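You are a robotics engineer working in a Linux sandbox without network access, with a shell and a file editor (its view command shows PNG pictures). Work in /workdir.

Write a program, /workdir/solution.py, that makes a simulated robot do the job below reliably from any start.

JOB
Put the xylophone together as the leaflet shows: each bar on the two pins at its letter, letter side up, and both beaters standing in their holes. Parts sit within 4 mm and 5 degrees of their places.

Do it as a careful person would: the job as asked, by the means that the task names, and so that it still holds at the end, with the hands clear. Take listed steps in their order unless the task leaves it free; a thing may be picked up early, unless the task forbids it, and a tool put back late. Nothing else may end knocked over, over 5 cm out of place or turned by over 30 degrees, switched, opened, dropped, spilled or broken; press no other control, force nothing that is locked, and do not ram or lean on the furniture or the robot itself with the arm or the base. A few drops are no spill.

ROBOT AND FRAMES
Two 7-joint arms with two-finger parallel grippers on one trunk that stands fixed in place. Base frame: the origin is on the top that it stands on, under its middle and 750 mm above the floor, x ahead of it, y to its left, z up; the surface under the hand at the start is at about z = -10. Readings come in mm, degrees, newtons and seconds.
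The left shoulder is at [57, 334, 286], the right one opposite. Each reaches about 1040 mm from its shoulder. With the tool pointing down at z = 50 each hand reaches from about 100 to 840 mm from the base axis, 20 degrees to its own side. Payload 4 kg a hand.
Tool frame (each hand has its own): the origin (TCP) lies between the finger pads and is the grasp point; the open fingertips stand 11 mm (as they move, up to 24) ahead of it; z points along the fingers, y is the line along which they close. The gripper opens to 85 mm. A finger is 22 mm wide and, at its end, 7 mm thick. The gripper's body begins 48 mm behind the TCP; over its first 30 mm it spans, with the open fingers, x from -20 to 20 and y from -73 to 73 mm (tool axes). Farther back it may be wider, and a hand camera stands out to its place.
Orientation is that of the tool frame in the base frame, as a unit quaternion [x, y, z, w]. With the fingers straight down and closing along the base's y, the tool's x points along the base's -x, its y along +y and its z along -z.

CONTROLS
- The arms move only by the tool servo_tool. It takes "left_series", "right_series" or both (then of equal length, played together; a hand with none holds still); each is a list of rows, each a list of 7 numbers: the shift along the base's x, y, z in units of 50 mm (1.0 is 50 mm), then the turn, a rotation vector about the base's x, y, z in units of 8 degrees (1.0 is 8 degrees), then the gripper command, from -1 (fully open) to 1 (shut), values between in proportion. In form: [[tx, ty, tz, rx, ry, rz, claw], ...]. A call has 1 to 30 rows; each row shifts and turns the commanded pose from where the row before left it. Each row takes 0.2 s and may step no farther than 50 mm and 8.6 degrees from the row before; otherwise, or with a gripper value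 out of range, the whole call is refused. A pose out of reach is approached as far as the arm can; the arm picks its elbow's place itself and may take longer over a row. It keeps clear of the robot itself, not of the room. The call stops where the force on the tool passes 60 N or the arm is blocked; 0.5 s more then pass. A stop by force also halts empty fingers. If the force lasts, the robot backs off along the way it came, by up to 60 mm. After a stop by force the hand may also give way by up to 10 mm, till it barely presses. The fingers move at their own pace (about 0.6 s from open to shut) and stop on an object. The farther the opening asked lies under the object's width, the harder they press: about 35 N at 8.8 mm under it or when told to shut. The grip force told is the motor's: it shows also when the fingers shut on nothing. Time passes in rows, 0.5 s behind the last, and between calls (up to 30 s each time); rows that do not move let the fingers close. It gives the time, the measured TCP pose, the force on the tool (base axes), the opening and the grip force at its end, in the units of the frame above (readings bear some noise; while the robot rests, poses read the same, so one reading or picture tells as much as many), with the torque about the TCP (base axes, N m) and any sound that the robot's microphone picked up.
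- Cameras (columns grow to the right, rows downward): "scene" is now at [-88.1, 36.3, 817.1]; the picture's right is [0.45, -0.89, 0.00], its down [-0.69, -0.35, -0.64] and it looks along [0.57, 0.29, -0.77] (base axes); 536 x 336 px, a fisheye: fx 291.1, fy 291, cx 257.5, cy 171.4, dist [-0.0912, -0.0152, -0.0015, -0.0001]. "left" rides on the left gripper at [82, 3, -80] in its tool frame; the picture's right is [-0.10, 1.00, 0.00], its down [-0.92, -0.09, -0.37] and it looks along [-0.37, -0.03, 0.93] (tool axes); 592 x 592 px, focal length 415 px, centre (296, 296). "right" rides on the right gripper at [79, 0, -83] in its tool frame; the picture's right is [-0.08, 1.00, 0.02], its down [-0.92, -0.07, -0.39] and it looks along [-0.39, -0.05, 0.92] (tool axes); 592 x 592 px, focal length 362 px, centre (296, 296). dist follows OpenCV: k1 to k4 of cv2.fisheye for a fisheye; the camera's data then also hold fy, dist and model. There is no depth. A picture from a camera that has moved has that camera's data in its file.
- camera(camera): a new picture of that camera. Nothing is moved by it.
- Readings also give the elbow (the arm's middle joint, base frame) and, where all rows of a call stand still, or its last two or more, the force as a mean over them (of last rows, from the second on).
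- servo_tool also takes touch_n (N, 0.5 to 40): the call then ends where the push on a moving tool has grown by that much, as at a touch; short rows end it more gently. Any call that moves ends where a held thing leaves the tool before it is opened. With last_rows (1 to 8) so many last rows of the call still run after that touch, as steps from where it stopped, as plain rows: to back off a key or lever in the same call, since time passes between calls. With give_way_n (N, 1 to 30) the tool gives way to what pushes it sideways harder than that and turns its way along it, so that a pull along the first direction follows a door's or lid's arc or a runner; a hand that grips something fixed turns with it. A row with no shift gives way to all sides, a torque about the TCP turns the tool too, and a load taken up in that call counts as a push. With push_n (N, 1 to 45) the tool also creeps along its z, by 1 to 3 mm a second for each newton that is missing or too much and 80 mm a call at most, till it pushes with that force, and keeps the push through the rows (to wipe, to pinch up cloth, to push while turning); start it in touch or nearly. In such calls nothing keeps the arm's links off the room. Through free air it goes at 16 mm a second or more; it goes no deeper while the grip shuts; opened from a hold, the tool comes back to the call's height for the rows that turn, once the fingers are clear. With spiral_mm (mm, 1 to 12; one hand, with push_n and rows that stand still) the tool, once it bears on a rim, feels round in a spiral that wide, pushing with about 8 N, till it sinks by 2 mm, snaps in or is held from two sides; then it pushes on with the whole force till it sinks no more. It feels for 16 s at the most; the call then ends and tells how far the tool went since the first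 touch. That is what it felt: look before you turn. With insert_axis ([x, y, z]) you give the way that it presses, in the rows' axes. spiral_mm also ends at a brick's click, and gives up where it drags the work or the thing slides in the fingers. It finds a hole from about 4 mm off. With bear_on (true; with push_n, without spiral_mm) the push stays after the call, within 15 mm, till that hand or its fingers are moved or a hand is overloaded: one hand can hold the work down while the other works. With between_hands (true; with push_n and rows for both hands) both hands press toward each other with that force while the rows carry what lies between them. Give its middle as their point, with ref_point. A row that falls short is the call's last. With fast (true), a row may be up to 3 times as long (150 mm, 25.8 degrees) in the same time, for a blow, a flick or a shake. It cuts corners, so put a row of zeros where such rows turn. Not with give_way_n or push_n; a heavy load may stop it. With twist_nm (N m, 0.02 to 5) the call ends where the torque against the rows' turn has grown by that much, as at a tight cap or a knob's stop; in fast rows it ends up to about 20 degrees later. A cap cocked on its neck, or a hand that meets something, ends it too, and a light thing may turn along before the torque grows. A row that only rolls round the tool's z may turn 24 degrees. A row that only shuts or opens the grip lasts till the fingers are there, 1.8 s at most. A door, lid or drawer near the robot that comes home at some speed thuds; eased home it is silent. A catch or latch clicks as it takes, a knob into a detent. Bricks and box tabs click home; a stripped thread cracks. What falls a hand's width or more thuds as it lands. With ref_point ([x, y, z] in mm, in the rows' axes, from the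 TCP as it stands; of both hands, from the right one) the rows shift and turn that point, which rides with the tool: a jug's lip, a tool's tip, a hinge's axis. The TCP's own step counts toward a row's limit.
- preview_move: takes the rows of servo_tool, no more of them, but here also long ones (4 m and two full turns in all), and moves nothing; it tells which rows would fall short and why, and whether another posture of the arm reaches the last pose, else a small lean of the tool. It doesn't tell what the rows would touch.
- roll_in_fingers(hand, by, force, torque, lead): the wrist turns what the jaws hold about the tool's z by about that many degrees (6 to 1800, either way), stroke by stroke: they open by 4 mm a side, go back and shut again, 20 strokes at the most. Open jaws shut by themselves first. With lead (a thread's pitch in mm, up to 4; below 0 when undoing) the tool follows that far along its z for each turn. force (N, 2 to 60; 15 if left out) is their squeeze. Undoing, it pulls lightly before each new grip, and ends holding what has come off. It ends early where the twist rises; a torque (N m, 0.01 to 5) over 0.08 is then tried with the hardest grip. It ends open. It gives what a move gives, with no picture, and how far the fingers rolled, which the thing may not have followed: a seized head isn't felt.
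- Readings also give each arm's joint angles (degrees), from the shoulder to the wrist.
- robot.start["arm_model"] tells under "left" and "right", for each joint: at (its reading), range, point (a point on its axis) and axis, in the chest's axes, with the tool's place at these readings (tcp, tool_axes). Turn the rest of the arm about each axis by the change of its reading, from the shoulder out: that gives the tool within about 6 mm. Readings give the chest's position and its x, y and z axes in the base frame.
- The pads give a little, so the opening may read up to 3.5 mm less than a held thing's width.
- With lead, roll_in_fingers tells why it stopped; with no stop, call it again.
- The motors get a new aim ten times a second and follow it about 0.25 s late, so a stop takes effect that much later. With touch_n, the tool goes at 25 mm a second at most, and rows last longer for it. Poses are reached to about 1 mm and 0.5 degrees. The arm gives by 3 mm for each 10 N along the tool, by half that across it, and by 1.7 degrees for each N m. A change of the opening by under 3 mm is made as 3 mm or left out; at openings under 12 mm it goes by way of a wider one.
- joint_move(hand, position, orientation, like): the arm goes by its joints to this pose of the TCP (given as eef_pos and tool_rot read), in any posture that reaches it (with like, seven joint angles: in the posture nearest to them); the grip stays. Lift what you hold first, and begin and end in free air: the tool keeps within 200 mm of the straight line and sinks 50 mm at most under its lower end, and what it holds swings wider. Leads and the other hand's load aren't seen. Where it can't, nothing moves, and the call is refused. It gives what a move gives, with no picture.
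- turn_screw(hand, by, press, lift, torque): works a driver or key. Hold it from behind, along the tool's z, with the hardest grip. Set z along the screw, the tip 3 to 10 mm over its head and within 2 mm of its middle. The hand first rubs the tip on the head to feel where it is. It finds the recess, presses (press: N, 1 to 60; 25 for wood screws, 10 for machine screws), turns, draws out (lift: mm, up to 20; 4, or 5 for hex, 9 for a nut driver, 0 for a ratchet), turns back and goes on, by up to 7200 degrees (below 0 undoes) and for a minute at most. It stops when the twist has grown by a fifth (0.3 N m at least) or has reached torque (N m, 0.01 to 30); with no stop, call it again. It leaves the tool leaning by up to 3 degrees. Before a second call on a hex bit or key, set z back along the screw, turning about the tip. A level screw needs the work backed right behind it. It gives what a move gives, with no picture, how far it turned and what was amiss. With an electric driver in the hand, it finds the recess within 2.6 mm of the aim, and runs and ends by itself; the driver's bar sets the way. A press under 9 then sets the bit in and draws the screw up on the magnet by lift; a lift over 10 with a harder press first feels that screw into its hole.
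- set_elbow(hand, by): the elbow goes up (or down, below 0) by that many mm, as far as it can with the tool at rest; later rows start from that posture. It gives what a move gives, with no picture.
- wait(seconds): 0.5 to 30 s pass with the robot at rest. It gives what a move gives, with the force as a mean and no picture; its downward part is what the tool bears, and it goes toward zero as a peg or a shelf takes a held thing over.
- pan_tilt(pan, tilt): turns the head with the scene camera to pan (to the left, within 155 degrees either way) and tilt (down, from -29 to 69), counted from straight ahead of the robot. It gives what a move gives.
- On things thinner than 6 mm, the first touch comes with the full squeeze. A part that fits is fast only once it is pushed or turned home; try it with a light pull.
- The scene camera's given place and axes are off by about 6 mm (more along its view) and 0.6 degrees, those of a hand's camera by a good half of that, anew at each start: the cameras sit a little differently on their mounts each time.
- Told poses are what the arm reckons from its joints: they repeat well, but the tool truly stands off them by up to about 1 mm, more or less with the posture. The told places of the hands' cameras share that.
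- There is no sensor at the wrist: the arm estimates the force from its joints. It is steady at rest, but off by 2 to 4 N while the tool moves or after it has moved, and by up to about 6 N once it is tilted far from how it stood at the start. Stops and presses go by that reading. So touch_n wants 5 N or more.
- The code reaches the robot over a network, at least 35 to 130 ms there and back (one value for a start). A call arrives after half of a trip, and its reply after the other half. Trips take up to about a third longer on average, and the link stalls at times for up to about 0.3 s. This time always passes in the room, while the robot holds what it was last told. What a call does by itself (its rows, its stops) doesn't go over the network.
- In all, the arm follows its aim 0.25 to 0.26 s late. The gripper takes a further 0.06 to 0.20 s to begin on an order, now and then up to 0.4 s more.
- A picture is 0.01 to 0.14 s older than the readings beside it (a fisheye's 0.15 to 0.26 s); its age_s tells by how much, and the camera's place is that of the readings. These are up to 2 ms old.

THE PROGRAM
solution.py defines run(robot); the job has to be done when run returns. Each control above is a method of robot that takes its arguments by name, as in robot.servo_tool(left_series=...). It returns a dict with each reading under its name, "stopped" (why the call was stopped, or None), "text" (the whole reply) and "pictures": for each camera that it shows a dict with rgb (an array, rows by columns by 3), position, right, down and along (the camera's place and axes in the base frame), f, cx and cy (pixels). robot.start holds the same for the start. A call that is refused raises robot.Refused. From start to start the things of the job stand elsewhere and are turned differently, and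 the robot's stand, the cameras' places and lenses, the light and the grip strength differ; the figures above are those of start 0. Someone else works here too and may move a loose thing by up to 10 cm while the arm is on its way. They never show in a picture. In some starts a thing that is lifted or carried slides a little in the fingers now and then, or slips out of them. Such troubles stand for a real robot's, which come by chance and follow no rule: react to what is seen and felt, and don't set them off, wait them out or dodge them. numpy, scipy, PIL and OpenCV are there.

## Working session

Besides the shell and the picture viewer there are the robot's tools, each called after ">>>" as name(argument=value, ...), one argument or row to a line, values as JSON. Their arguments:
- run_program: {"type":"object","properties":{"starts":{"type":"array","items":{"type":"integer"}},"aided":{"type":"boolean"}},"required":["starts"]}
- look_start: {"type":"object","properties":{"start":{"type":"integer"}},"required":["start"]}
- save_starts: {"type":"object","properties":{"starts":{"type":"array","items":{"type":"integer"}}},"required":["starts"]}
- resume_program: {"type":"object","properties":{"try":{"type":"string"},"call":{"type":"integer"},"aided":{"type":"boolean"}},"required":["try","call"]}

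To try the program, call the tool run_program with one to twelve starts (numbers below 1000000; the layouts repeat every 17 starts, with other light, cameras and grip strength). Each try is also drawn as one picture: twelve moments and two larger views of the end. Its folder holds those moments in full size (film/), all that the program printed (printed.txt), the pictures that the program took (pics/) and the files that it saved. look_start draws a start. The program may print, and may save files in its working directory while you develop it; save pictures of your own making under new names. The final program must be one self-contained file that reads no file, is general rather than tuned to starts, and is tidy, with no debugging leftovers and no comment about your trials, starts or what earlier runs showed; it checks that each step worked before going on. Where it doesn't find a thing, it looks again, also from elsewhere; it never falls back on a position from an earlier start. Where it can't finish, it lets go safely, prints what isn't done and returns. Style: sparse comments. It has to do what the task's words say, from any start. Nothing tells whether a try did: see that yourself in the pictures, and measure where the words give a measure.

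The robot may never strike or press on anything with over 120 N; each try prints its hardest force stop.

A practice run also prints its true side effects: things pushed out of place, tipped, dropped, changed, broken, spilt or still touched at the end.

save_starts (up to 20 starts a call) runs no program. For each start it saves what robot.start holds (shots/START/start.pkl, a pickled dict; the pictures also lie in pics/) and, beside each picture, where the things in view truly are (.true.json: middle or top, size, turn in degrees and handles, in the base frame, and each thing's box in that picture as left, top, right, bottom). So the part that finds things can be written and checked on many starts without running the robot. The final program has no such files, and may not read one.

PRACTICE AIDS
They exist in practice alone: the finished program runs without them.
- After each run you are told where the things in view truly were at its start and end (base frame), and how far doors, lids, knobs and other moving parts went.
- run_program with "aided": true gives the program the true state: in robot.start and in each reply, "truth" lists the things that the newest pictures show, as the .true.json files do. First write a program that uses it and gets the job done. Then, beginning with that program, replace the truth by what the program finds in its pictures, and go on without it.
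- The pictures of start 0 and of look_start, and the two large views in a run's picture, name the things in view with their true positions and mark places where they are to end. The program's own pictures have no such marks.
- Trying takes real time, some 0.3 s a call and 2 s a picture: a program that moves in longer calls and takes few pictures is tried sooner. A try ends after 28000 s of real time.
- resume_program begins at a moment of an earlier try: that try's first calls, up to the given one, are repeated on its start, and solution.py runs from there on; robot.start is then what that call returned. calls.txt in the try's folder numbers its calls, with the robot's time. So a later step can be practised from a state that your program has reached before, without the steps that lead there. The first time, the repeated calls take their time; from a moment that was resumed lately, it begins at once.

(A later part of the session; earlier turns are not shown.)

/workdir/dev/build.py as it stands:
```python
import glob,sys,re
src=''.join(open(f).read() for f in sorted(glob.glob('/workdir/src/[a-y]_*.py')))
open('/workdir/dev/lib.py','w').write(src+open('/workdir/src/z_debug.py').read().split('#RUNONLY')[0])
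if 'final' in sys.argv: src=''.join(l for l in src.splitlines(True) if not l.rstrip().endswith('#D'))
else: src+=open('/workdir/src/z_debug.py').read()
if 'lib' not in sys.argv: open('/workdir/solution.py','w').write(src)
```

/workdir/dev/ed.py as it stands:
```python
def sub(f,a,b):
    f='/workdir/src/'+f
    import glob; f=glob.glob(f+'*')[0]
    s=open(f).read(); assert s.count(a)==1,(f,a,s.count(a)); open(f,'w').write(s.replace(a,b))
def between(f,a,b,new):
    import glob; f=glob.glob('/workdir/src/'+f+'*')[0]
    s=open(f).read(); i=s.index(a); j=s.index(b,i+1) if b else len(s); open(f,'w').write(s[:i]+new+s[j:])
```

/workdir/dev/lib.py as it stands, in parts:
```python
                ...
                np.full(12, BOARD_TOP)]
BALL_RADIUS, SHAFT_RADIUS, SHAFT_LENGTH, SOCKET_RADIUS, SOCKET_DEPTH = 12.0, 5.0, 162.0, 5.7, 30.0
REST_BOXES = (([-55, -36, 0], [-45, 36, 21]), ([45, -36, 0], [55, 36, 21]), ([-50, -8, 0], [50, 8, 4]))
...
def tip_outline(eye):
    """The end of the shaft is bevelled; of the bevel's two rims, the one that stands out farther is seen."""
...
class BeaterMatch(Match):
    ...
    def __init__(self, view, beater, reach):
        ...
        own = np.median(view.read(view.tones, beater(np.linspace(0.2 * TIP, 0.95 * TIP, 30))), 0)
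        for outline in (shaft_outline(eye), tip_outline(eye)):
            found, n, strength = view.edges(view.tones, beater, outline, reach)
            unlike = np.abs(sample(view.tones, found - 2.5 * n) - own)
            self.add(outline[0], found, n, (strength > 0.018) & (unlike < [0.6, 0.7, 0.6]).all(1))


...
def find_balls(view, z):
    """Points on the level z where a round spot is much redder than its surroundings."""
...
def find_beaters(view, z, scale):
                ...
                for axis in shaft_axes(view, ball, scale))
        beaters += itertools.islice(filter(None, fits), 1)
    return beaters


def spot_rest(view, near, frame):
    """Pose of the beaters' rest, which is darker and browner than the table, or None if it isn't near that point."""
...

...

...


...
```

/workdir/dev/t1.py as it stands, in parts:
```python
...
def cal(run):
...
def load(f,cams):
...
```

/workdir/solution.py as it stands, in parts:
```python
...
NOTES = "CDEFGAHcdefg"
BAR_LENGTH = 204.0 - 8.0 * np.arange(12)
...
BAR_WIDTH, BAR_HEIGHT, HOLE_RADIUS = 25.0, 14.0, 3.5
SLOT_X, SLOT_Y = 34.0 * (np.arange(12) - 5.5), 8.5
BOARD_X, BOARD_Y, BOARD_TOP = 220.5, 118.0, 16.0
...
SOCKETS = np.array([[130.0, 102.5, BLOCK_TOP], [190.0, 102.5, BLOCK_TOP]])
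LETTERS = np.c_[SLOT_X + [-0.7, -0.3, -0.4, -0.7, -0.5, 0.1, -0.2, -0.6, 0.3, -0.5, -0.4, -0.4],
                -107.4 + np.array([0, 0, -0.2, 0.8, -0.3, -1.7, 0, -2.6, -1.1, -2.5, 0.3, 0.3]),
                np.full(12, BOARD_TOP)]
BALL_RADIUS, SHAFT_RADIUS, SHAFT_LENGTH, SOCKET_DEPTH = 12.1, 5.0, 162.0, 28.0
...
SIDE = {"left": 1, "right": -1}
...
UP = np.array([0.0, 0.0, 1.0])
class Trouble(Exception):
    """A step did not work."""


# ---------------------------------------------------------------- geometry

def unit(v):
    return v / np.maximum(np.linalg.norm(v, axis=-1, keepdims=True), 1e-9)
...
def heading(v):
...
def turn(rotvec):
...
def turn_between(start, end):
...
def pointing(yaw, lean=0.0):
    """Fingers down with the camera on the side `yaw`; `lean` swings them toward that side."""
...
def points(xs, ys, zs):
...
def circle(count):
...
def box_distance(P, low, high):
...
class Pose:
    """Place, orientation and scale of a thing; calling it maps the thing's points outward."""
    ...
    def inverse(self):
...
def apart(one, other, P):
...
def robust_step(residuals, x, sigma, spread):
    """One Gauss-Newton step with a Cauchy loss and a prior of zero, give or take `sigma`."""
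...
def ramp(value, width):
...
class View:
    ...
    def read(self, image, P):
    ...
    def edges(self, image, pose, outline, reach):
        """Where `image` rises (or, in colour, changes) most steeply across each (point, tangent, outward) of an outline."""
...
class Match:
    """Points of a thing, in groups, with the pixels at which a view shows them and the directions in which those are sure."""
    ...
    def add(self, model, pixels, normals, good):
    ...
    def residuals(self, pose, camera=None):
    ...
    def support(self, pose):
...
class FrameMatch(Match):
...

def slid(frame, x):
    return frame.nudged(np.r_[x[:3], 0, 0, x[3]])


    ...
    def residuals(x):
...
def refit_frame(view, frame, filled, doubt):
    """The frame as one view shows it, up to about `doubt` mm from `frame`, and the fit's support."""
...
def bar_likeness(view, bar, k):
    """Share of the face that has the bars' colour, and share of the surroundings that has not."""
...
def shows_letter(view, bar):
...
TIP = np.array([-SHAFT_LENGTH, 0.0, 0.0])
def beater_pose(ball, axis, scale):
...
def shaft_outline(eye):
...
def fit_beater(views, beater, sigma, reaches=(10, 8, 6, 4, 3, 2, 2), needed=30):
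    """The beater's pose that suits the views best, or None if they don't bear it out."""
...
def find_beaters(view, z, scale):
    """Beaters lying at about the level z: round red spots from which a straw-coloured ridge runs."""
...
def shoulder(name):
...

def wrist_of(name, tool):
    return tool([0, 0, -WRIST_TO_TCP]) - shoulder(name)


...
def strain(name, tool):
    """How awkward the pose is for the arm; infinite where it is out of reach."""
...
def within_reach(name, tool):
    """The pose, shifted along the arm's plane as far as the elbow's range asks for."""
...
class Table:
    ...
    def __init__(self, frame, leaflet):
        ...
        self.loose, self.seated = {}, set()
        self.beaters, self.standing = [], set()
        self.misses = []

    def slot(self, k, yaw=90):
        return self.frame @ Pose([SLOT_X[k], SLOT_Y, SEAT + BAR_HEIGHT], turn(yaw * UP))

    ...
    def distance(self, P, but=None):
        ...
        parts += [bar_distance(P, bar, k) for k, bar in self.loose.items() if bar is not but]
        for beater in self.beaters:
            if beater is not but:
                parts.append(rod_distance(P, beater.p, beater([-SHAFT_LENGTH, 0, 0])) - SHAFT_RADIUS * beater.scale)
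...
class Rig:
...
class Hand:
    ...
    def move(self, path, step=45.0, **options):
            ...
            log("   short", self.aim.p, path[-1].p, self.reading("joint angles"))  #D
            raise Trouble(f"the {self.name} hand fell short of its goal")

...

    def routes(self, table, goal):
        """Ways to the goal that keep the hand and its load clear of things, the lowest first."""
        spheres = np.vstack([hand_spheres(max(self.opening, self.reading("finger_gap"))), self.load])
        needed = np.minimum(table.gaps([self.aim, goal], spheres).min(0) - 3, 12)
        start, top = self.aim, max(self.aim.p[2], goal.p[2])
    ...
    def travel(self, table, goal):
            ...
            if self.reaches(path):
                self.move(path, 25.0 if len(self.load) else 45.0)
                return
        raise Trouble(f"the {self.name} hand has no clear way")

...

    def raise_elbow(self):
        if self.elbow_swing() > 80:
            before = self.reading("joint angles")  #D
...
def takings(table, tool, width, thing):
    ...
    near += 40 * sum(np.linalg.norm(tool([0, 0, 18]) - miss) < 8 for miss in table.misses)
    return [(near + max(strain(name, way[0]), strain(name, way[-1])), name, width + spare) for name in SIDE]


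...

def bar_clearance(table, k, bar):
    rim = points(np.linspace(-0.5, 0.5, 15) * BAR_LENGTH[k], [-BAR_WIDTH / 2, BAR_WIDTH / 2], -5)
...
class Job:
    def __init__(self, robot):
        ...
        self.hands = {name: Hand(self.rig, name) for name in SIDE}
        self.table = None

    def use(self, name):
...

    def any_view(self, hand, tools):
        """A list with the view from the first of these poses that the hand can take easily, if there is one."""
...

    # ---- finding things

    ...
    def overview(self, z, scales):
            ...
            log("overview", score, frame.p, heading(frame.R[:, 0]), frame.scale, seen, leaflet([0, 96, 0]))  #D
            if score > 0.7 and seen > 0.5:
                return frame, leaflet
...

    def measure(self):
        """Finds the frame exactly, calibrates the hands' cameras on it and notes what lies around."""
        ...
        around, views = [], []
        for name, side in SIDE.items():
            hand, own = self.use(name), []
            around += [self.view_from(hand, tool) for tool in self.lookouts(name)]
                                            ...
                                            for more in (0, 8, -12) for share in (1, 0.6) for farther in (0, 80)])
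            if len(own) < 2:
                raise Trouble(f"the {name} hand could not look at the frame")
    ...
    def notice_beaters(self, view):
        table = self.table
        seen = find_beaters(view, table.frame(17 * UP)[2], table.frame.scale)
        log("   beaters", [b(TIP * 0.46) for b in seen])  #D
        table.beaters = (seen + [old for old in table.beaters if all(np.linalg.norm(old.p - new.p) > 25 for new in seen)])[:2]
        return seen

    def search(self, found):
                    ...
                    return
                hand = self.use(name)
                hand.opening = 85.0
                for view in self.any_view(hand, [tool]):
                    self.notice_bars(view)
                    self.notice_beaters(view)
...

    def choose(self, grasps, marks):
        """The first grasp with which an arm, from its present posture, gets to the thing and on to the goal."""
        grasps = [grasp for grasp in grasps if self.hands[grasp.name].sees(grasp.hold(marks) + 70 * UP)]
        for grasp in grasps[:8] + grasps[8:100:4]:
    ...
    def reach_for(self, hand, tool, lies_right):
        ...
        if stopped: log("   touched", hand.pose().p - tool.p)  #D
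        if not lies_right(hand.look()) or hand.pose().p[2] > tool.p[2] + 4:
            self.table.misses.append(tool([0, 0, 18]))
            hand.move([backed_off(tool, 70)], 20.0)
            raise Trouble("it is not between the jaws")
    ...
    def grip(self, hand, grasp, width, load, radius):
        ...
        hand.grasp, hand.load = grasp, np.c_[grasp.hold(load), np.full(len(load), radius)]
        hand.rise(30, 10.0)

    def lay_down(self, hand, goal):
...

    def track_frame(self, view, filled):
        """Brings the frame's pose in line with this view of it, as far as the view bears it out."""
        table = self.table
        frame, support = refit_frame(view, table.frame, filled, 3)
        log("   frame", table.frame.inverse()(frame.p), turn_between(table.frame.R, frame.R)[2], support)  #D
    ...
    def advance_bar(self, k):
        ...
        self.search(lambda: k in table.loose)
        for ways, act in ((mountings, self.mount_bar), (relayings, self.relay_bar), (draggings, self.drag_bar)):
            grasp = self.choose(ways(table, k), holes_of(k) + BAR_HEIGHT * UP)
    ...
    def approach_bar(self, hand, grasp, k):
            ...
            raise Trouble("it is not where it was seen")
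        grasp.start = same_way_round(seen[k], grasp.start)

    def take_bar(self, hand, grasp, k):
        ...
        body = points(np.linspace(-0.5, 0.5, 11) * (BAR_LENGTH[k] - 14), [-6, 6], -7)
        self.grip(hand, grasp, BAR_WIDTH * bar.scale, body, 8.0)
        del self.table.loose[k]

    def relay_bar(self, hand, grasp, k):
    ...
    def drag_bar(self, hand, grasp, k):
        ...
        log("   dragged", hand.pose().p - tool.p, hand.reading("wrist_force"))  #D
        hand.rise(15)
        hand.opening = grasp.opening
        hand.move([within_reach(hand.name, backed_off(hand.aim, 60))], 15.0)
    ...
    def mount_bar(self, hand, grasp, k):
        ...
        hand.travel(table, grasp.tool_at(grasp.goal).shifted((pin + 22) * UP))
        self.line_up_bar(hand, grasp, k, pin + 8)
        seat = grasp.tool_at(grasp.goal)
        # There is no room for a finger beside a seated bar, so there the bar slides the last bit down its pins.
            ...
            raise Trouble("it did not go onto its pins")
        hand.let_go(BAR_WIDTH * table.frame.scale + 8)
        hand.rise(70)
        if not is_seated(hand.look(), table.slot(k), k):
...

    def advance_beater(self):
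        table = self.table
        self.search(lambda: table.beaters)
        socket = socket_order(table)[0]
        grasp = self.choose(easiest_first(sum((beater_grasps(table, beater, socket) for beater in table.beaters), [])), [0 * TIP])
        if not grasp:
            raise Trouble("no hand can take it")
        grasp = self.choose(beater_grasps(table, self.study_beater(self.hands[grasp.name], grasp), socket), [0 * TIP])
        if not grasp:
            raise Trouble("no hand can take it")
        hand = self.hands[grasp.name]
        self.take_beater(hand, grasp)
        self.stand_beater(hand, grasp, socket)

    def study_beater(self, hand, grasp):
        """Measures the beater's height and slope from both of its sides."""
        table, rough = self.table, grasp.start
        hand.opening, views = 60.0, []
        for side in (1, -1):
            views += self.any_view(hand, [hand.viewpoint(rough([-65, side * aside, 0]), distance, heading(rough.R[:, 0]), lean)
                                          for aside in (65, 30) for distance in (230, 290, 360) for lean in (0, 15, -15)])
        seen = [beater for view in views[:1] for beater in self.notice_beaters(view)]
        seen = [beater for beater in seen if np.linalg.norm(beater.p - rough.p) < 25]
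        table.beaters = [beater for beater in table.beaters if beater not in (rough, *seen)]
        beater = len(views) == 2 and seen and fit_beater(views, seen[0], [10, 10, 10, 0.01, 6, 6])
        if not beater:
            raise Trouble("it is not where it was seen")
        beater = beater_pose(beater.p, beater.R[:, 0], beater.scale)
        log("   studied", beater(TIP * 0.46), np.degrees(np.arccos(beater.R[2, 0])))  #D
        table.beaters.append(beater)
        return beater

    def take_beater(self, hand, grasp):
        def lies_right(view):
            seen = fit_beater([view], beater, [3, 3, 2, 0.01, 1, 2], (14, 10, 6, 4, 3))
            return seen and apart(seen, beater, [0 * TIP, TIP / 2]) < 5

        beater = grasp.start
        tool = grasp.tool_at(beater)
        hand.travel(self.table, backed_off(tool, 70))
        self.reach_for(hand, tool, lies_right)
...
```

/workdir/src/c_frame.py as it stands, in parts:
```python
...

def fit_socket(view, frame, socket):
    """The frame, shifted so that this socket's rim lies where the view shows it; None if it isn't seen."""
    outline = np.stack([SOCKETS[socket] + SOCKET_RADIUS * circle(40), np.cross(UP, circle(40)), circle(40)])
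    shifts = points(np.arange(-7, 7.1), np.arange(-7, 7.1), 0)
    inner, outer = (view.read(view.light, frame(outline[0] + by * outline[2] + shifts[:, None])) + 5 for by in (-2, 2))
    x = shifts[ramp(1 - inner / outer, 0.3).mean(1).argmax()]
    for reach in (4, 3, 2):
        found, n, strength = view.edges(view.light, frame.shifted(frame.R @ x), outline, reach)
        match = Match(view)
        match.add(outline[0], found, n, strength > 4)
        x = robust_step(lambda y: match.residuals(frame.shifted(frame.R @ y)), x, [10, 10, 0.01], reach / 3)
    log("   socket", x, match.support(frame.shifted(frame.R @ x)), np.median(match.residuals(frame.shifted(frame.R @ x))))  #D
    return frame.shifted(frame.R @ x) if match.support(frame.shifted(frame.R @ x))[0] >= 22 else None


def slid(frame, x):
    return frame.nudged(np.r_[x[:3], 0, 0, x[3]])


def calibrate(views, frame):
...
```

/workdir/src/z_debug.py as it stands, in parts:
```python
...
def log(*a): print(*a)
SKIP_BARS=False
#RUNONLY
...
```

```bash
cd /workdir && python3 - <<'E'
import sys; sys.path.insert(0,'dev')
from ed import *
sub('a_',"162.0, 5.7, 30.0","162.0, 6.0, 30.0")
between('c_',"def fit_socket","def slid",'''def fit_socket(view, frame, socket):
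    """The frame, shifted so that this socket's rim lies where the view shows it; None if it isn't seen."""
    def shifted(x):
        return frame.shifted(frame.R @ x)

    outline = np.stack([SOCKETS[socket] + SOCKET_RADIUS * circle(40), np.cross(UP, circle(40)), circle(40)])
    shifts = points(np.arange(-7, 7.1), np.arange(-7, 7.1), 0)
    inner, outer = (view.read(view.light, frame(outline[0] + by * outline[2] + shifts[:, None])) + 5 for by in (-2, 2))
    x = shifts[ramp(1 - inner / outer, 0.3).mean(1).argmax()]
    for reach in (4, 3, 2):
        found, n, strength = view.edges(view.light, shifted(x), outline, reach)
        match = Match(view)
        match.add(outline[0], found, n, strength > 4)
        x = robust_step(lambda y: match.residuals(shifted(y)), x, [10, 10, 0.01], reach / 3)
    log("   socket", x, match.support(shifted(x)))  #D
    return shifted(x) if match.support(shifted(x))[0] >= 22 else None


''')
sub('e_',"def spot_rest",'''def fit_lying_beater(views, seen, eye):
    """The beater from two views; `seen` is from one, taken at `eye`, which leaves its slope open."""
    sight = eye - seen(TIP)
    guesses = (beater_pose(seen.p, seen.p - seen(TIP) - rise * sight / sight[2], seen.scale) for rise in (0, -12, 12, -24, 24))
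    fitted = first(fit_beater(views, guess, [10, 10, 10, 0.01, 6, 6], (10, 8, 6, 4, 3, 2, 2), (20, 50, 0)) for guess in guesses)
    return fitted and beater_pose(fitted.p, fitted.R[:, 0], fitted.scale)


def fit_held_beater(view, expected, grip):
    """The beater between the jaws, where it may have slid along or swung about the point `grip`."""
    def slipped(along, angle):
        R = turn(angle * expected.R[:, 1])
        return Pose(grip + R @ (expected([along, 0, 0]) - grip), R @ expected.R, expected.scale)

    slips = sorted(itertools.product(range(-24, 25, 6), range(-24, 25, 4)), key=np.linalg.norm)
    return first(fit_beater([view], slipped(*slip), [5, 0.7, 5, 0.01, 5, 0.7], (16, 10, 6, 4, 3), (26, 20, 8)) for slip in slips)


def spot_rest''')
sub('e_','''        beaters += itertools.islice(filter(None, fits), 1)
    return beaters''','''        beaters.append(first(fits))
    return [beater for beater in beaters if beater]''')
sub('e_','''        for outline in (shaft_outline(eye), tip_outline(eye)):''','''        for outline, faintest in ((shaft_outline(eye), 0.018), (tip_outline(eye), 0.06)):''')
sub('e_',"strength > 0.018)","strength > faintest)")
sub('a_','''# ---------------------------------------------------------------- geometry
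''','''def first(results):
    return next(filter(None, results), None)


# ---------------------------------------------------------------- geometry
''')
sub('f_',"self.beaters, self.standing = [], set()","self.beaters, self.standing, self.rest = [], set(), None")
sub('f_','''        for beater in self.beaters:
''','''        if self.rest:
            parts += [box_distance(self.rest.inverse()(P), *box) * self.rest.scale - 2 for box in REST_BOXES]
        for beater in self.beaters:
''')
sub('g_','''                self.move(path, 25.0 if len(self.load) else 45.0)
                return
''','''                for leg in np.array_split(path, len(path) // 12 + 1):
                    self.move(list(leg), 25.0 if len(self.load) else 45.0)
                    self.raise_elbow(150)
                return
''')
sub('g_','''    def raise_elbow(self):
        if self.elbow_swing() > 80:''','''    def raise_elbow(self, limit=80):
        if self.elbow_swing() > limit:''')
between('h_',"def bar_clearance",None,'''def bar_rim(k):
    return points(np.linspace(-0.5, 0.5, 15) * BAR_LENGTH[k], [-BAR_WIDTH / 2, BAR_WIDTH / 2], -5)


def free_spots(table, thing, goal, lying, body, yaws):
    """Poses in which the thing would lie free on the table, first those that are on its way to the goal."""
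    places = points(np.arange(200, 500, 35), table.middle + np.arange(-480, 481, 30), table.frame.p[2])
    between = [350, (thing.p[1] + goal.p[1]) / 2, 0]
    for place, yaw in itertools.product(sorted(places, key=lambda p: np.linalg.norm(p - between)), yaws):
        spot = Pose(place, turn(yaw * UP), thing.scale) @ lying
        if table.distance(spot(body), thing).min() > 22:
            yield spot


def bar_relayings(table, k):
    """Ways to lay the bar on a free spot from which it can be mounted."""
    bar, slot, found = table.loose[k], table.slot(k), []
    spots = free_spots(table, bar, slot, Pose(BAR_HEIGHT * UP, np.eye(3)), bar_rim(k), (0, 90))
    for spot in itertools.islice(spots, 0, 60, 3):
        onward = bar_grasps(table, k, spot, slot)
        for grasp in bar_grasps(table, k, bar, spot)[:3] if onward else ():
            grasp.cost += onward[0].cost
            found.append(grasp)
    return easiest_first(found)


def draggings(table, k):
    """Ways to draw a hemmed-in bar clear under the shut fingertips."""
    bar, found, presses = table.loose[k], [], []
    for lean, yaw in itertools.product((0, 10, 20, 30, 40), (0, 90, 180, 270)):
        hold = spun(pinch(lean, 0, 0, bar.scale), yaw * UP)
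        presses += [(cost + lean + 10 * (yaw % 180 > 0), name, hold) for cost, name, _ in takings(table, bar @ hold.inverse(), 0, bar)]
    for shift in points([0, -30, 30, -60, 60], [0, -10, 10, -20, 20, -30, 30, -60, 60], 0)[1:] @ bar.R.T * [1, 1, 0]:
        free = [table.distance(bar(bar_rim(k)) + share * shift, bar).min() for share in (0, 0.3, 0.6, 1)]
        moved = bar.shifted(shift)
        onward = bar_grasps(table, k, moved, moved) if min(free) >= min(free[0] - 1, 4) else []
        for cost, name, hold in presses if onward else ():
            cost += strain(name, moved @ hold.inverse()) + onward[0].cost + 0.3 * np.linalg.norm(shift)
            found.append(Grasp(cost, name, 37.0, hold, bar, moved))
    return easiest_first(found)


def beater_hold(table, beater, lean, along, yaw=0):
    """The hold on the shaft at `along`; with a yaw of 0 the ball is on the camera's side."""
    depth = min(7 + abs(lean) / 5, beater([along, 0, 0])[2] - table.frame.p[2] - 2)
    return spun(pinch(lean, 0, depth, beater.scale), yaw * UP) @ Pose([-along, 0, 0], np.eye(3))


def standings(table, hold, socket, beater):
    """(cost, hand, goal) for standing a beater that is held so in the socket, from all sides."""
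    found = []
    for angle in range(0, 360, 15):
        goal = spun(table.socket(socket), [angle, 0, 0])
        tool = goal @ hold.inverse()
        way = [tool, tool.shifted(70 * UP), backed_off(tool, 50)]
        costs = {name: max(strain(name, pose) for pose in way) for name in SIDE}
        if np.isfinite(min(costs.values())):
            gap = table.gaps(way, hand_spheres(24), beater).min()
            found += [(cost + 2 * max(0, 20 - gap), name, goal) for name, cost in costs.items() if gap > 5]
    return found


def beater_grasps(table, beater, socket, leans=(-30, -20, -10, 0, 10), places=range(-104, -39, 8)):
    """Ways in which one hand can take the beater by its shaft and stand it in the socket."""
    found = []
    for lean, along in itertools.product(leans, places):
        hold = beater_hold(table, beater, lean, along)
        takes = takings(table, beater @ hold.inverse(), 2 * SHAFT_RADIUS, beater)
        puts = standings(table, hold, socket, beater) if takes else []
        for (taking, name, opening), (putting, other, goal) in itertools.product(takes, puts):
            if name == other:
                found.append(Grasp(taking + putting + abs(lean + 20) + 0.4 * abs(along + 66), name, opening, hold, beater, goal))
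    return easiest_first(found)


def beater_relayings(table, beater, socket):
    """Ways to lay the beater on a free spot from which it can be stood up."""
    lying, found = Pose([75, 0, 12.5], turn([0, -2.7, 0])), []
    spots = free_spots(table, beater, table.socket(socket), lying, np.linspace(TIP, -0.1 * TIP, 12), (0, 90, 180, 270))
    onward = easiest_first(grasp for spot in itertools.islice(spots, 0, 150, 5)
                           for grasp in beater_grasps(table, spot, socket, [-20], [-64])[:1])
    for lean, along, yaw in itertools.product((0, 15, 30, -15), range(-110, -29, 20), (0, 180)):
        hold = beater_hold(table, beater, lean, along, yaw)
        for (taking, name, opening), then in itertools.product(takings(table, beater @ hold.inverse(), 2 * SHAFT_RADIUS, beater), onward[:6]):
            for putting, other, _ in takings(table, then.start @ hold.inverse(), 2 * SHAFT_RADIUS, beater):
                if name == other:
                    cost = taking + putting + then.cost + abs(lean) + 0.4 * abs(along + 60)
                    found.append(Grasp(cost, name, opening, hold, beater, then.start))
    return easiest_first(found)


def next_beater(table):
    """The beater to stand next, with its socket and hand, such that it is least in the way of the other."""
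    def easiest(table, beater, socket):
        grasps = beater_grasps(table, beater, socket, (-25, -10, 5), (-85, -66, -45))
        return (grasps[0].cost, grasps[0].name) if grasps else (300, nearer_hand(beater.p))

    options = []
    for beater, socket in itertools.product(table.beaters, {0, 1} - table.standing):
        later = copy.copy(table)
        later.standing, later.beaters = table.standing | {socket}, [other for other in table.beaters if other is not beater]
        cost, name = easiest(table, beater, socket)
        cost += sum(easiest(later, other, 1 - socket)[0] for other in later.beaters)
        options.append((cost, beater, socket, name))
    return min(options, key=lambda option: option[0])[1:]


''')
sub('h_','''    return [(near + max(strain(name, way[0]), strain(name, way[-1])), name, width + spare) for name in SIDE]
''','''    costs = {name: near + max(strain(name, way[0]), strain(name, way[-1])) for name in SIDE}
    return [(cost, name, width + spare) for name, cost in costs.items() if np.isfinite(cost)]
''')
sub('f_','''def wrist_of(''','''def nearer_hand(point):
    return "left" if point[1] > 0 else "right"


def wrist_of(''')
sub('i_',"(relayings, self.relay_bar)","(bar_relayings, self.relay_bar)")
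sub('i_','''        hand.rise(15)
        hand.opening = grasp.opening''','''        hand.push([hand.aim.shifted(20 * UP)], 10.0)
        hand.opening = grasp.opening''')
sub('i_','''        if not lies_right(hand.look()) or hand.pose().p[2] > tool.p[2] + 4:
            self.table.misses.append(tool([0, 0, 18]))
''','''        blocked = hand.pose().p[2] > tool.p[2] + 4
        if blocked:
            self.table.misses.append(tool([0, 0, 18]))
        if blocked or not lies_right(hand.look()):
''')
sub('i_','''        table.beaters = (seen + [old for old in table.beaters if all(np.linalg.norm(old.p - new.p) > 25 for new in seen)])[:2]
''','''        unseen = [old for old in table.beaters if all(np.linalg.norm(old.p - new.p) > 25 for new in seen)]
        table.beaters = (seen + unseen)[:2 - len(table.standing)]
        table.rest = first(spot_rest(view, beater(TIP / 2), table.frame) for beater in seen) or table.rest
''')
sub('i_','''        seen = find_beaters(view, table.frame(17 * UP)[2], table.frame.scale)
''','''        seen = [beater for beater in find_beaters(view, table.frame(17 * UP)[2], table.frame.scale)
                if all(rod_distance(table.socket(i).p, beater.p, view.camera.p) > 20 for i in table.standing)]
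''')
between('i_',"    def advance_beater",None,'''    def advance_beater(self):
        table = self.table
        self.search(lambda: table.beaters)
        rough, socket, name = next_beater(table)
        beater = self.study_beater(self.use(name), rough)
        for ways, act in ((beater_grasps, self.stand_beater), (beater_relayings, self.relay_beater)):
            grasp = self.choose(ways(table, beater, socket), [0 * TIP], 0 if ways is beater_grasps else 70)
            if grasp:
                log("  ", ways.__name__, socket)  #D
                hand = self.hands[grasp.name]
                self.take_beater(hand, grasp)
                act(hand, grasp, socket)
                return
        raise Trouble("no hand can take it")

    def study_beater(self, hand, rough):
        """Measures the beater's height and slope from both of its sides."""
        table, views, beater = self.table, [], None
        hand.opening = 0.0
        for side in (1, -1):
            views += self.any_view(hand, [hand.viewpoint(rough([-80, side * aside, 0]), distance, heading(rough.R[:, 0]) + yaw, lean)
                                          for aside in (85, 55) for distance in (250, 310, 380)
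                                          for yaw in (0, 180) for lean in (0, 15, -15)])
        for view in views:
            for seen in self.notice_beaters(view):
                if len(views) == 2 and np.linalg.norm(seen.p - rough.p) < 25:
                    beater = beater or fit_lying_beater(views, seen, view.camera.p)
        table.beaters = [other for other in table.beaters if np.linalg.norm(other.p - rough.p) >= 25]
        if not beater:
            raise Trouble("it is not where it was seen")
        log("   studied", beater(TIP * 0.46), np.degrees(np.arccos(beater.R[2, 0])))  #D
        table.beaters.append(beater)
        return beater

    def take_beater(self, hand, grasp):
        def lies_right(view):
            seen = fit_beater([view], beater, [3, 3, 2, 0.01, 1, 2], (14, 10, 6, 4, 3), (8, 35, 0))
            return seen and apart(seen, beater, [0 * TIP, TIP / 2]) < 5

        beater = grasp.start
        tool = grasp.tool_at(beater)
        if not lies_right(self.view_from(hand, backed_off(tool, 70))):
            raise Trouble("it is not where it was seen")
        self.reach_for(hand, tool, lies_right)
        self.grip(hand, grasp, 2 * SHAFT_RADIUS * beater.scale, np.linspace(0 * TIP, TIP + [7, 0, 0], 14), 8.0)

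    def relay_beater(self, hand, grasp, _):
        self.lay_down(hand, grasp.goal)

    def measure_held_beater(self, hand, grasp, hover):
        """Measures the hold with the tip seen against the green board, near the pose `hover`."""
        table, sight = self.table, hover.R @ (grasp.hold(TIP) - hand.eye.camera.p)
        behind = (hover @ grasp.hold)(TIP)
        behind += sight * (table.frame(BOARD_TOP * UP)[2] - behind[2]) / sight[2]
        backdrops = table.frame([[55, 100, BOARD_TOP], [185, -82, BOARD_TOP], [135, SLOT_Y, BOARD_TOP]])
        for view in self.any_view(hand, [hover.shifted(backdrop - behind) for backdrop in backdrops] + [hover], 60, 8):
            beater = fit_held_beater(view, hand.pose() @ grasp.hold, hand.pose()([0, 0, 18]))
            if beater:
                grasp.hold = hand.pose().inverse() @ beater
                return
        raise Trouble("it is not seen in the jaws")

    def insert_beater(self, hand, grasp, socket):
        """Whether the beater went to the bottom of its socket."""
        table, lift = self.table, (SOCKET_DEPTH + 42) * UP
        self.measure_held_beater(hand, grasp, grasp.tool_at(grasp.goal).shifted(lift))
        view = self.view_from(hand, grasp.tool_at(grasp.goal).shifted(lift))
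        held = hand.pose() @ grasp.hold
        seen = fit_beater([view], held, [3, 0.5, 3, 0.01, 0.01, 0.01], (8, 5, 3), (24, 0, 0))
        if not seen or np.linalg.norm(seen.p - held.p) > 2:
            return False
        frame = fit_socket(view, table.frame, socket)
        if not frame:
            raise Trouble("its hole is not where it was")
        seat = grasp.tool_at(grasp.goal).shifted(frame.p - table.frame.p)
        hand.move([seat.shifted((SOCKET_DEPTH + 10) * UP)], 10.0)
        hand.push([seat.shifted(-6 * UP)], 3.0, touch_n=7)
        log("   down", hand.pose().p - seat.p, hand.reading("wrist_force"))  #D
        if hand.pose().p[2] - seat.p[2] > 6:
            hand.push([hand.aim] * 2, 1.0, push_n=8, spiral_mm=5, insert_axis=[0, 0, -1])
            log("   spiral", hand.pose().p - seat.p, hand.reading("wrist_force"))  #D
        if hand.pose().p[2] - seat.p[2] > 6:
            hand.push([seat.shifted(lift)], 10.0)
            return False
        return True

    def stand_beater(self, hand, grasp, socket):
        self.frame_in_doubt = True
        if not any(self.insert_beater(hand, grasp, socket) for _ in range(3)):
            raise Trouble("it did not go into its hole")
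        self.frame_in_doubt = False
        hand.let_go(24)
        hand.push([backed_off(hand.aim, 50)], 15.0)
        self.table.standing.add(socket)
        if self.ball_over(hand, socket) is None:
            self.table.standing.remove(socket)
            raise Trouble("it does not stand in its hole")

    def ball_over(self, hand, socket):
        """Where the ball is, seen from above, if a beater stands in this socket."""
        place = self.table.socket(socket)
        toward = heading(place.p - shoulder(hand.name))
        for view in self.any_view(hand, [hand.viewpoint(place.p, distance, toward + swing, lean) for distance in (200, 280)
                                         for swing in (0, 60, -60, 100, -100) for lean in (15, 0, 30)]):
            ball = fit_standing_ball(view, place)
            log("   ball", None if ball is None else ball - place.p)  #D
            return ball
        raise Trouble("no hand could look at it")

    def straighten_beater(self, socket):
        """Checks on the beater; if it leans in its socket, a pinch on its ball sets it upright."""
        table, place = self.table, self.table.socket(socket)
        hand = self.use(nearer_hand(place.p))
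        for _ in range(3):
            ball = self.ball_over(hand, socket)
            if ball is None:
                table.standing.remove(socket)
            if ball is None or np.hypot(*(ball - place.p)[:2]) < 3.5:
                return
            tools = [Pose(place.p, pointing(heading(ball - place.p) + side, lean)) for lean in (0, 20, -20, 40) for side in (90, -90)]
            others = copy.copy(table)
            others.standing = table.standing - {socket}
            ways = [(cost, backed_off(tool, 14)) for tool in tools
                    for cost, name, _ in takings(others, backed_off(tool, 14), 46, None) if name == hand.name]
            if not ways:
                raise Trouble("a beater leans and no hand can set it upright")
            tool = min(ways, key=lambda way: way[0])[1]
            hand.opening = 52.0
            hand.travel(table, backed_off(tool, 60))
            hand.move([tool], 10.0)
            hand.jaws(2 * BALL_RADIUS * place.scale)
            log("   straightened", hand.reading("finger_gap"), hand.reading("wrist_force"))  #D
            hand.jaws(44)
            hand.move([backed_off(tool, 60)], 15.0)

    # ---- the whole

    def relocate_frame(self):
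        table, scale = self.table, self.table.frame.scale
        rough, table.leaflet = self.overview(table.frame.p[2], (scale, scale + 0.001))
        if apart(rough, table.frame, LETTERS) > 22:
            table.frame = rough
        hand = self.use(nearer_hand(rough.p))
        hand.opening = 85.0
        for view in self.frame_views(hand, table.frame, ((0, 15, 380),)):
            self.frame_in_doubt = not self.track_frame(view, table.seated, 8)

    def inspect_bars(self):
        """Looks at the whole row of bars and takes those that are missing off the list."""
        table = self.table
        hand = self.use(min(SIDE, key=lambda name: self.hands[name].parked))
        hand.opening, seen = 85.0, set()
        for middle in (3, 8, 0, 11):
            target = table.slot(middle).p
            toward = heading(target - shoulder(hand.name))
            tools = [hand.viewpoint(target, distance, share * toward, lean)
                     for distance in (330, 400) for share in (0, 0.5, 1) for lean in (10, 25, 40, -5)]
            for view in self.any_view(hand, tools) if table.seated - seen else ():
                self.track_frame(view, table.seated)
                seen |= {k for k in table.seated if bar_likeness(view, table.slot(k), k)[0] > 0.8 and shows_letter(view, table.slot(k))}
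        log("   inspected", table.seated - seen)  #D
        table.seated &= seen

    def recover(self):
        """Lays back what a hand still holds and lifts the hand clear."""
        for hand in self.hands.values():
            if not hand.parked:
                self.rig.look("scene"); hand.look()  #D
                hand.push([within_reach(hand.name, hand.aim.shifted(np.clip(300 - hand.aim.p[2], 0, 50) * UP))], 20.0)
                if hand.grasp and hand.reading("finger_gap") > 4:
                    self.lay_down(hand, hand.grasp.start)
                hand.let_go(40)
        if self.frame_in_doubt:
            self.relocate_frame()

    def insist(self, step, done):
        """Repeats the step until its work is done, and returns what last went wrong if it never is."""
        trouble = "it could not be brought within reach"
        for _ in range(8):
            if done():
                break
            try:
                step()
            except Trouble as latest:
                trouble = latest
                log("TROUBLE", trouble)  #D
                self.recover()
        return None if done() else trouble


def run(robot):
    job = Job(robot)
    job.measure()
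    for k in range(12) if not SKIP_BARS else ():
        log("BAR", NOTES[k])  #D
        trouble = job.insist(lambda: job.advance_bar(k), lambda: k in job.table.seated)
        if trouble:
            print(f"Bar {NOTES[k]} is not mounted: {trouble}.")
    job.inspect_bars()
    for count in (1, 2):
        log("BEATER", count)  #D
        trouble = job.insist(job.advance_beater, lambda: len(job.table.standing) >= count)
        if trouble:
            print(f"A beater is not in its hole: {trouble}.")
    for socket in list(job.table.standing):
        job.straighten_beater(socket)
    job.use(None)
''')
sub('e_',"def spot_rest",'''def fit_standing_ball(view, place):
    """The middle of the ball that the view shows at the height of `place` and near it, or None."""
    for ball in find_balls(view, place.p[2]):
        if np.linalg.norm(ball - place.p) < 22:
            fitted = fit_beater([view], place.shifted(ball - place.p), [0.3, 6, 6, 0.01, 3, 3], (10, 6, 4, 3), (16, 0, 0))
            if fitted:
                return fitted.p
    return None


def spot_rest''')
sub('i_',"        self.table = None\n","        self.table, self.frame_in_doubt = None, False\n")
between('i_',"    def any_view","    # ---- finding",'''    def any_view(self, hand, tools, awkward=20, room=25):
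        """A list with the view from the first of these poses that the hand can take easily, if there is one."""
        for tool in (within_reach(hand.name, tool) for tool in tools):
            if strain(hand.name, tool) < awkward and self.table.gaps([tool], hand.spheres()).min() > room:
                with suppress(NoWay):
                    return [self.view_from(hand, tool)]
        return []

''')
sub('a_','''    """A step did not work."""
''','''    """A step did not work."""


class NoWay(Trouble):
    """A hand cannot get to a pose."""
''')
sub('g_','raise Trouble(f"the {self.name} hand has no clear way")','raise NoWay(f"the {self.name} hand has no clear way")')
sub('g_','raise Trouble(f"the {self.name} hand fell short','raise NoWay(f"the {self.name} hand fell short')
sub('g_','''        spheres = np.vstack([hand_spheres(max(self.opening, self.reading("finger_gap"))), self.load])
''','''        spheres = self.spheres()
''')
sub('g_','''    def routes(''','''    def spheres(self):
        return np.vstack([hand_spheres(max(self.opening, self.reading("finger_gap"))), self.load])

    def routes(''')
between('i_',"            hand, own = self.use(name), []","            if len(own) < 2",'''            hand = self.use(name)
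            around += [self.view_from(hand, tool) for tool in self.lookouts(name)]
            own = self.frame_views(hand, rough, ((80, 25, 330), (0, -12, 330), (0, 15, 380), (-80, 25, 330)))
''')
sub('i_',"        for name, side in SIDE.items():\n            hand = self.use","        for name in SIDE:\n            hand = self.use")
sub('i_','''    def measure(self):''','''    def frame_views(self, hand, frame, angles):
        toward, views = heading(frame.p - shoulder(hand.name)), []
        for swing, lean, distance in angles:
            views += self.any_view(hand, [
                hand.viewpoint(frame(30 * UP), distance + farther, toward + SIDE[hand.name] * swing * share, lean + more)
                for more in (0, 8, -12) for share in (1, 0.6) for farther in (0, 80)])
        return views

    def measure(self):''')
sub('i_',"if score > 0.7 and seen > 0.5","if score > 0.55 and seen > 0.5")
sub('i_',"def track_frame(self, view, filled):","def track_frame(self, view, filled, doubt=3):")
sub('i_',"refit_frame(view, table.frame, filled, 3)","refit_frame(view, table.frame, filled, doubt)")
sub('i_',"def choose(self, grasps, marks):","def choose(self, grasps, marks, distance=70):")
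sub('i_',"grasp.hold(marks) + 70 * UP","grasp.hold(marks) + distance * UP")
sub('i_','''        hand.rise(30, 10.0)
''','''        self.table.forget(grasp.start)
        hand.rise(30, 10.0)
''')
sub('i_','''        self.grip(hand, grasp, BAR_WIDTH * bar.scale, body, 8.0)
        del self.table.loose[k]
''','''        self.grip(hand, grasp, BAR_WIDTH * bar.scale, body, 8.0)
''')
sub('i_',"        grasp.start = same_way_round(seen[k], grasp.start)\n","        grasp.start = self.table.loose[k] = same_way_round(seen[k], grasp.start)\n")
sub('f_','''    def slot(self''','''    def forget(self, thing):
        self.loose = {k: bar for k, bar in self.loose.items() if bar is not thing}
        self.beaters = [beater for beater in self.beaters if beater is not thing]

    def slot(self''')
sub('i_','''        self.line_up_bar(hand, grasp, k, pin + 8)
''','''        self.frame_in_doubt = True
        self.line_up_bar(hand, grasp, k, pin + 8)
''')
sub('i_','''        hand.let_go(BAR_WIDTH * table.frame.scale + 8)
''','''        self.frame_in_doubt = False
        hand.let_go(BAR_WIDTH * table.frame.scale + 8)
''')
E
sed -i 's/^SKIP_BARS=False/SKIP_BARS=True/' src/z_debug.py; python3 dev/build.py; python3 -m pyflakes solution.py; cat > dev/t10.py <<'E'
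import sys; sys.path.insert(0,'dev')
from t7 import *
lib.log=lambda *a:None
for run in sorted(glob.glob('runs/013_*')+glob.glob('runs/012_start4')):
    F,cams,Lf=cal(run); J=Job.__new__(Job); J.table=T=Table(F,Lf)
    for f in ('v008','v009'): J.notice_beaters(load(f'{run}/{f}.pkl',cams))
    T.seated=set(range(12)); t=time.time(); o=[]
    for i in range(2):
        b,s,n=next_beater(T); g=beater_grasps(T,b,s); o+=[s,n,(g[0].name,round(g[0].cost),g[0].hold.p.round(),round(turn_between(pointing(0),g[0].hold.R)[1])) if g else None]
        if not g or run.endswith('t1'): g=beater_relayings(T,b,s); o+=['relay',g and (g[0].cost,g[0].goal.p)]
        T.forget(b); T.standing.add(s)
    print(run[9:],bool(T.rest),*o,round(time.time()-t,1))
E
python3 dev/t10.py
```

```text
start4 True 1 right ('right', 20, array([66.,  0., -8.]), 20) 0 right ('right', 25, array([58.,  0., -5.]), 20) 2.4
start0 True 1 right ('right', 20, array([60.,  0., -5.]), 20) 0 right ('right', 21, array([60.,  0., -5.]), 20) 2.5
start1 True 1 right ('right', 20, array([73.,  0., -8.]), 20) relay (np.float64(23.716763857766278), array([ 340.  , -516.32,    9.3 ])) 0 right ('right', 15, array([64.,  0., -7.]), 20) relay (np.float64(21.176772182682264), array([259.16, 314.53,   9.3 ])) 5.0
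start10 True 0 right ('right', 34, array([57.,  0., -5.]), 20) 1 right ('right', 52, array([62., -0., 17.]), 0) 1.6
start11 True 0 right ('right', 25, array([86.,  0., -8.]), 20) 1 right ('right', 37, array([66., -0.,  5.]), 10) 1.3
start13 True 1 right ('right', 14, array([64.,  0., -7.]), 20) 0 right ('right', 21, array([65.,  0., -4.]), 20) 2.3
start2 True 1 right ('right', 21, array([64.,  0., -7.]), 20) 0 right ('right', 15, array([64.,  0., -7.]), 20) 2.2
python3.13: No module named pyflakes
```

>>> run_program(
  starts=[1,10,13,7],
  aided=true,
)

```text
start 1: the program ran to its end; ended at 1142 s after 758 calls; force stops 0; side effects: none; picture: runs/014_start1/film.png
truly, at the start (base frame, mm): xylophone frame middle [260.0, 15.0, 33.0], turned -95.0 degrees; low c note bar middle [186.0, -420.0, 4.0], turned -101.0 degrees; low d note bar middle [159.0, -499.0, 4.0], turned -88.0 degrees; low e note bar middle [315.0, 440.0, 4.0], turned -95.0 degrees; low f note bar middle [262.0, 389.0, 4.0], turned 85.0 degrees; low g note bar middle [572.0, 298.0, 4.0], turned 53.0 degrees; low a note bar middle [128.0, -236.0, 4.0], turned 85.0 degrees; low h note bar middle [388.0, 511.0, 4.0], turned -92.0 degrees; high c note bar middle [388.0, 324.0, 4.0], turned -5.0 degrees; high d note bar middle [221.0, -302.0, 4.0], turned 84.0 degrees; high e note bar middle [213.0, -360.0, 4.0], turned 84.0 degrees; high f note bar middle [199.0, 298.0, 4.0], turned -93.0 degrees; high g note bar middle [217.0, 345.0, 4.0], turned 86.0 degrees; beater middle [346.0, -346.0, 6.0], turned -19.0 degrees; beater middle [393.0, -352.0, 14.0], turned 16.0 degrees; leaflet middle [571.0, -53.0, 124.0], turned -91.0 degrees
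truly, at the end (base frame, mm): xylophone frame middle [260.0, 15.0, 33.0], turned -95.0 degrees; low c note bar middle [186.0, -420.0, 4.0], turned -101.0 degrees; low d note bar middle [159.0, -499.0, 4.0], turned -88.0 degrees; low e note bar middle [315.0, 440.0, 4.0], turned -95.0 degrees; low f note bar middle [262.0, 389.0, 4.0], turned 85.0 degrees; low g note bar middle [572.0, 298.0, 4.0], turned 53.0 degrees; low a note bar middle [128.0, -236.0, 4.0], turned 85.0 degrees; low h note bar middle [388.0, 511.0, 4.0], turned -92.0 degrees; high c note bar middle [388.0, 324.0, 4.0], turned -5.0 degrees; high d note bar middle [221.0, -302.0, 4.0], turned 84.0 degrees; high e note bar middle [213.0, -360.0, 4.0], turned 84.0 degrees; high f note bar middle [199.0, 298.0, 4.0], turned -93.0 degrees; high g note bar middle [217.0, 345.0, 4.0], turned 86.0 degrees; beater middle [349.0, -350.0, 6.0], turned -18.0 degrees; beater middle [389.0, -344.0, 14.0], turned 18.0 degrees
A beater is not in its hole: it is not seen in the jaws.
A beater is not in its hole: it is not seen in the jaws.

start 10: the program ran to its end; ended at 227 s after 154 calls; force stops 0; side effects: none; picture: runs/014_start10/film.png
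truly, at the start (base frame, mm): xylophone frame middle [296.0, 142.0, 25.0], turned -86.0 degrees; low c note bar middle [119.0, 551.0, -2.0], turned -80.0 degrees; low d note bar middle [174.0, -397.0, -2.0], turned -88.0 degrees; low e note bar middle [187.0, 404.0, -2.0], turned 99.0 degrees; low f note bar middle [276.0, -128.0, -2.0], turned -80.0 degrees; low g note bar middle [284.0, -306.0, -2.0], turned 96.0 degrees; low a note bar middle [229.0, 505.0, -2.0], turned 90.0 degrees; low h note bar middle [382.0, 437.0, -2.0], turned -51.0 degrees; high c note bar middle [291.0, -180.0, -2.0], turned 98.0 degrees; high d note bar middle [106.0, -211.0, -2.0], turned 76.0 degrees; high e note bar middle [219.0, 458.0, -2.0], turned -84.0 degrees; high f note bar middle [527.0, 535.0, -2.0], turned 145.0 degrees; high g note bar middle [126.0, 643.0, -2.0], turned -99.0 degrees; beater middle [435.0, -193.0, 10.0], turned -12.0 degrees; beater middle [477.0, -206.0, 10.0], turned 168.0 degrees; leaflet middle [589.0, 164.0, 126.0], turned -92.0 degrees
truly, at the end (base frame, mm): xylophone frame middle [296.0, 142.0, 25.0], turned -86.0 degrees; low c note bar middle [119.0, 551.0, -2.0], turned -80.0 degrees; low d note bar middle [174.0, -397.0, -2.0], turned -88.0 degrees; low e note bar middle [187.0, 404.0, -2.0], turned 99.0 degrees; low f note bar middle [276.0, -128.0, -2.0], turned -80.0 degrees; low g note bar middle [284.0, -306.0, -2.0], turned 96.0 degrees; low a note bar middle [229.0, 505.0, -2.0], turned 90.0 degrees; low h note bar middle [382.0, 437.0, -2.0], turned -51.0 degrees; high c note bar middle [291.0, -180.0, -2.0], turned 98.0 degrees; high d note bar middle [106.0, -211.0, -2.0], turned 76.0 degrees; high e note bar middle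 [219.0, 458.0, -2.0], turned -84.0 degrees; high f note bar middle [527.0, 535.0, -2.0], turned 145.0 degrees; beater middle [404.0, 27.0, 96.0], turned -124.0 degrees; beater middle [408.0, -33.0, 96.0], turned 117.0 degrees

start 13: the program ran to its end; ended at 310 s after 206 calls; force stops 0; side effects: none; picture: runs/014_start13/film.png
truly, at the start (base frame, mm): xylophone frame middle [276.0, -140.0, 28.0], turned 84.0 degrees; low c note bar middle [512.0, 344.0, -2.0], turned -111.0 degrees; low d note bar middle [192.0, -566.0, -2.0], turned 87.0 degrees; low e note bar middle [228.0, -393.0, -2.0], turned 86.0 degrees; low f note bar middle [132.0, -443.0, -2.0], turned 84.0 degrees; low g note bar middle [122.0, -495.0, -2.0], turned -97.0 degrees; low a note bar middle [367.0, 297.0, -2.0], turned -80.0 degrees; low h note bar middle [273.0, 137.0, -2.0], turned -100.0 degrees; high c note bar middle [332.0, 183.0, -2.0], turned 83.0 degrees; high d note bar middle [159.0, -656.0, -2.0], turned 82.0 degrees; high e note bar middle [586.0, 112.0, -2.0], turned -147.0 degrees; high f note bar middle [461.0, 185.0, -2.0], turned 16.0 degrees; high g note bar middle [293.0, 234.0, -2.0], turned 85.0 degrees; beater middle [426.0, -504.0, 0.0], turned -155.0 degrees; beater middle [476.0, -501.0, 11.0], turned 9.0 degrees; leaflet middle [602.0, -187.0, 122.0], turned -94.0 degrees
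truly, at the end (base frame, mm): xylophone frame middle [276.0, -140.0, 28.0], turned 84.0 degrees; low c note bar middle [512.0, 344.0, -2.0], turned -111.0 degrees; low d note bar middle [192.0, -566.0, -2.0], turned 87.0 degrees; low e note bar middle [228.0, -393.0, -2.0], turned 86.0 degrees; low f note bar middle [132.0, -443.0, -2.0], turned 84.0 degrees; low g note bar middle [122.0, -495.0, -2.0], turned -97.0 degrees; low a note bar middle [367.0, 297.0, -2.0], turned -80.0 degrees; low h note bar middle [273.0, 137.0, -2.0], turned -100.0 degrees; high c note bar middle [332.0, 183.0, -2.0], turned 83.0 degrees; high d note bar middle [159.0, -656.0, -2.0], turned 82.0 degrees; high e note bar middle [586.0, 112.0, -2.0], turned -147.0 degrees; high f note bar middle [461.0, 185.0, -2.0], turned 16.0 degrees; high g note bar middle [293.0, 234.0, -2.0], turned 85.0 degrees; beater middle [181.0, 10.0, 107.0], turned -16.0 degrees; beater middle [182.0, 70.0, 107.0], turned 165.0 degrees

start 7: the program ran to its end; ended at 210 s after 146 calls; force stops 0; side effects: none; picture: runs/014_start7/film.png
truly, at the start (base frame, mm): xylophone frame middle [328.0, 99.0, 33.0], turned -98.0 degrees; low d note bar middle [218.0, -333.0, 6.0], turned 89.0 degrees; low e note bar middle [229.0, -209.0, 6.0], turned 98.0 degrees; low f note bar middle [435.0, 428.0, 6.0], turned 3.0 degrees; low g note bar middle [271.0, -277.0, 6.0], turned -85.0 degrees; low a note bar middle [261.0, 421.0, 6.0], turned 82.0 degrees; low h note bar middle [298.0, 482.0, 6.0], turned -103.0 degrees; high c note bar middle [274.0, 362.0, 6.0], turned -94.0 degrees; high d note bar middle [163.0, -423.0, 6.0], turned 58.0 degrees; high e note bar middle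 [553.0, 374.0, 6.0], turned -6.0 degrees; high g note bar middle [123.0, -152.0, 6.0], turned -95.0 degrees; beater middle [429.0, -266.0, 18.0], turned 114.0 degrees; beater middle [462.0, -295.0, 8.0], turned -53.0 degrees; leaflet middle [589.0, 49.0, 139.0], turned -91.0 degrees; beater rest middle [408.0, -312.0, 10.0], turned -119.0 degrees
truly, at the end (base frame, mm): xylophone frame middle [328.0, 99.0, 33.0], turned -98.0 degrees; low c note bar middle [243.0, 550.0, 6.0], turned -64.0 degrees; low d note bar middle [218.0, -333.0, 6.0], turned 89.0 degrees; low e note bar middle [229.0, -209.0, 6.0], turned 98.0 degrees; low f note bar middle [435.0, 428.0, 6.0], turned 3.0 degrees; low g note bar middle [271.0, -277.0, 6.0], turned -85.0 degrees; low a note bar middle [261.0, 421.0, 6.0], turned 82.0 degrees; low h note bar middle [298.0, 482.0, 6.0], turned -103.0 degrees; high c note bar middle [274.0, 362.0, 6.0], turned -94.0 degrees; high d note bar middle [163.0, -423.0, 6.0], turned 58.0 degrees; high e note bar middle [553.0, 374.0, 6.0], turned -6.0 degrees; high f note bar middle [232.0, 633.0, 6.0], turned -81.0 degrees; high g note bar middle [123.0, -152.0, 6.0], turned -95.0 degrees; beater middle [410.0, -38.0, 105.0], turned 117.0 degrees; beater middle [402.0, -96.0, 105.0], turned 136.0 degrees
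```

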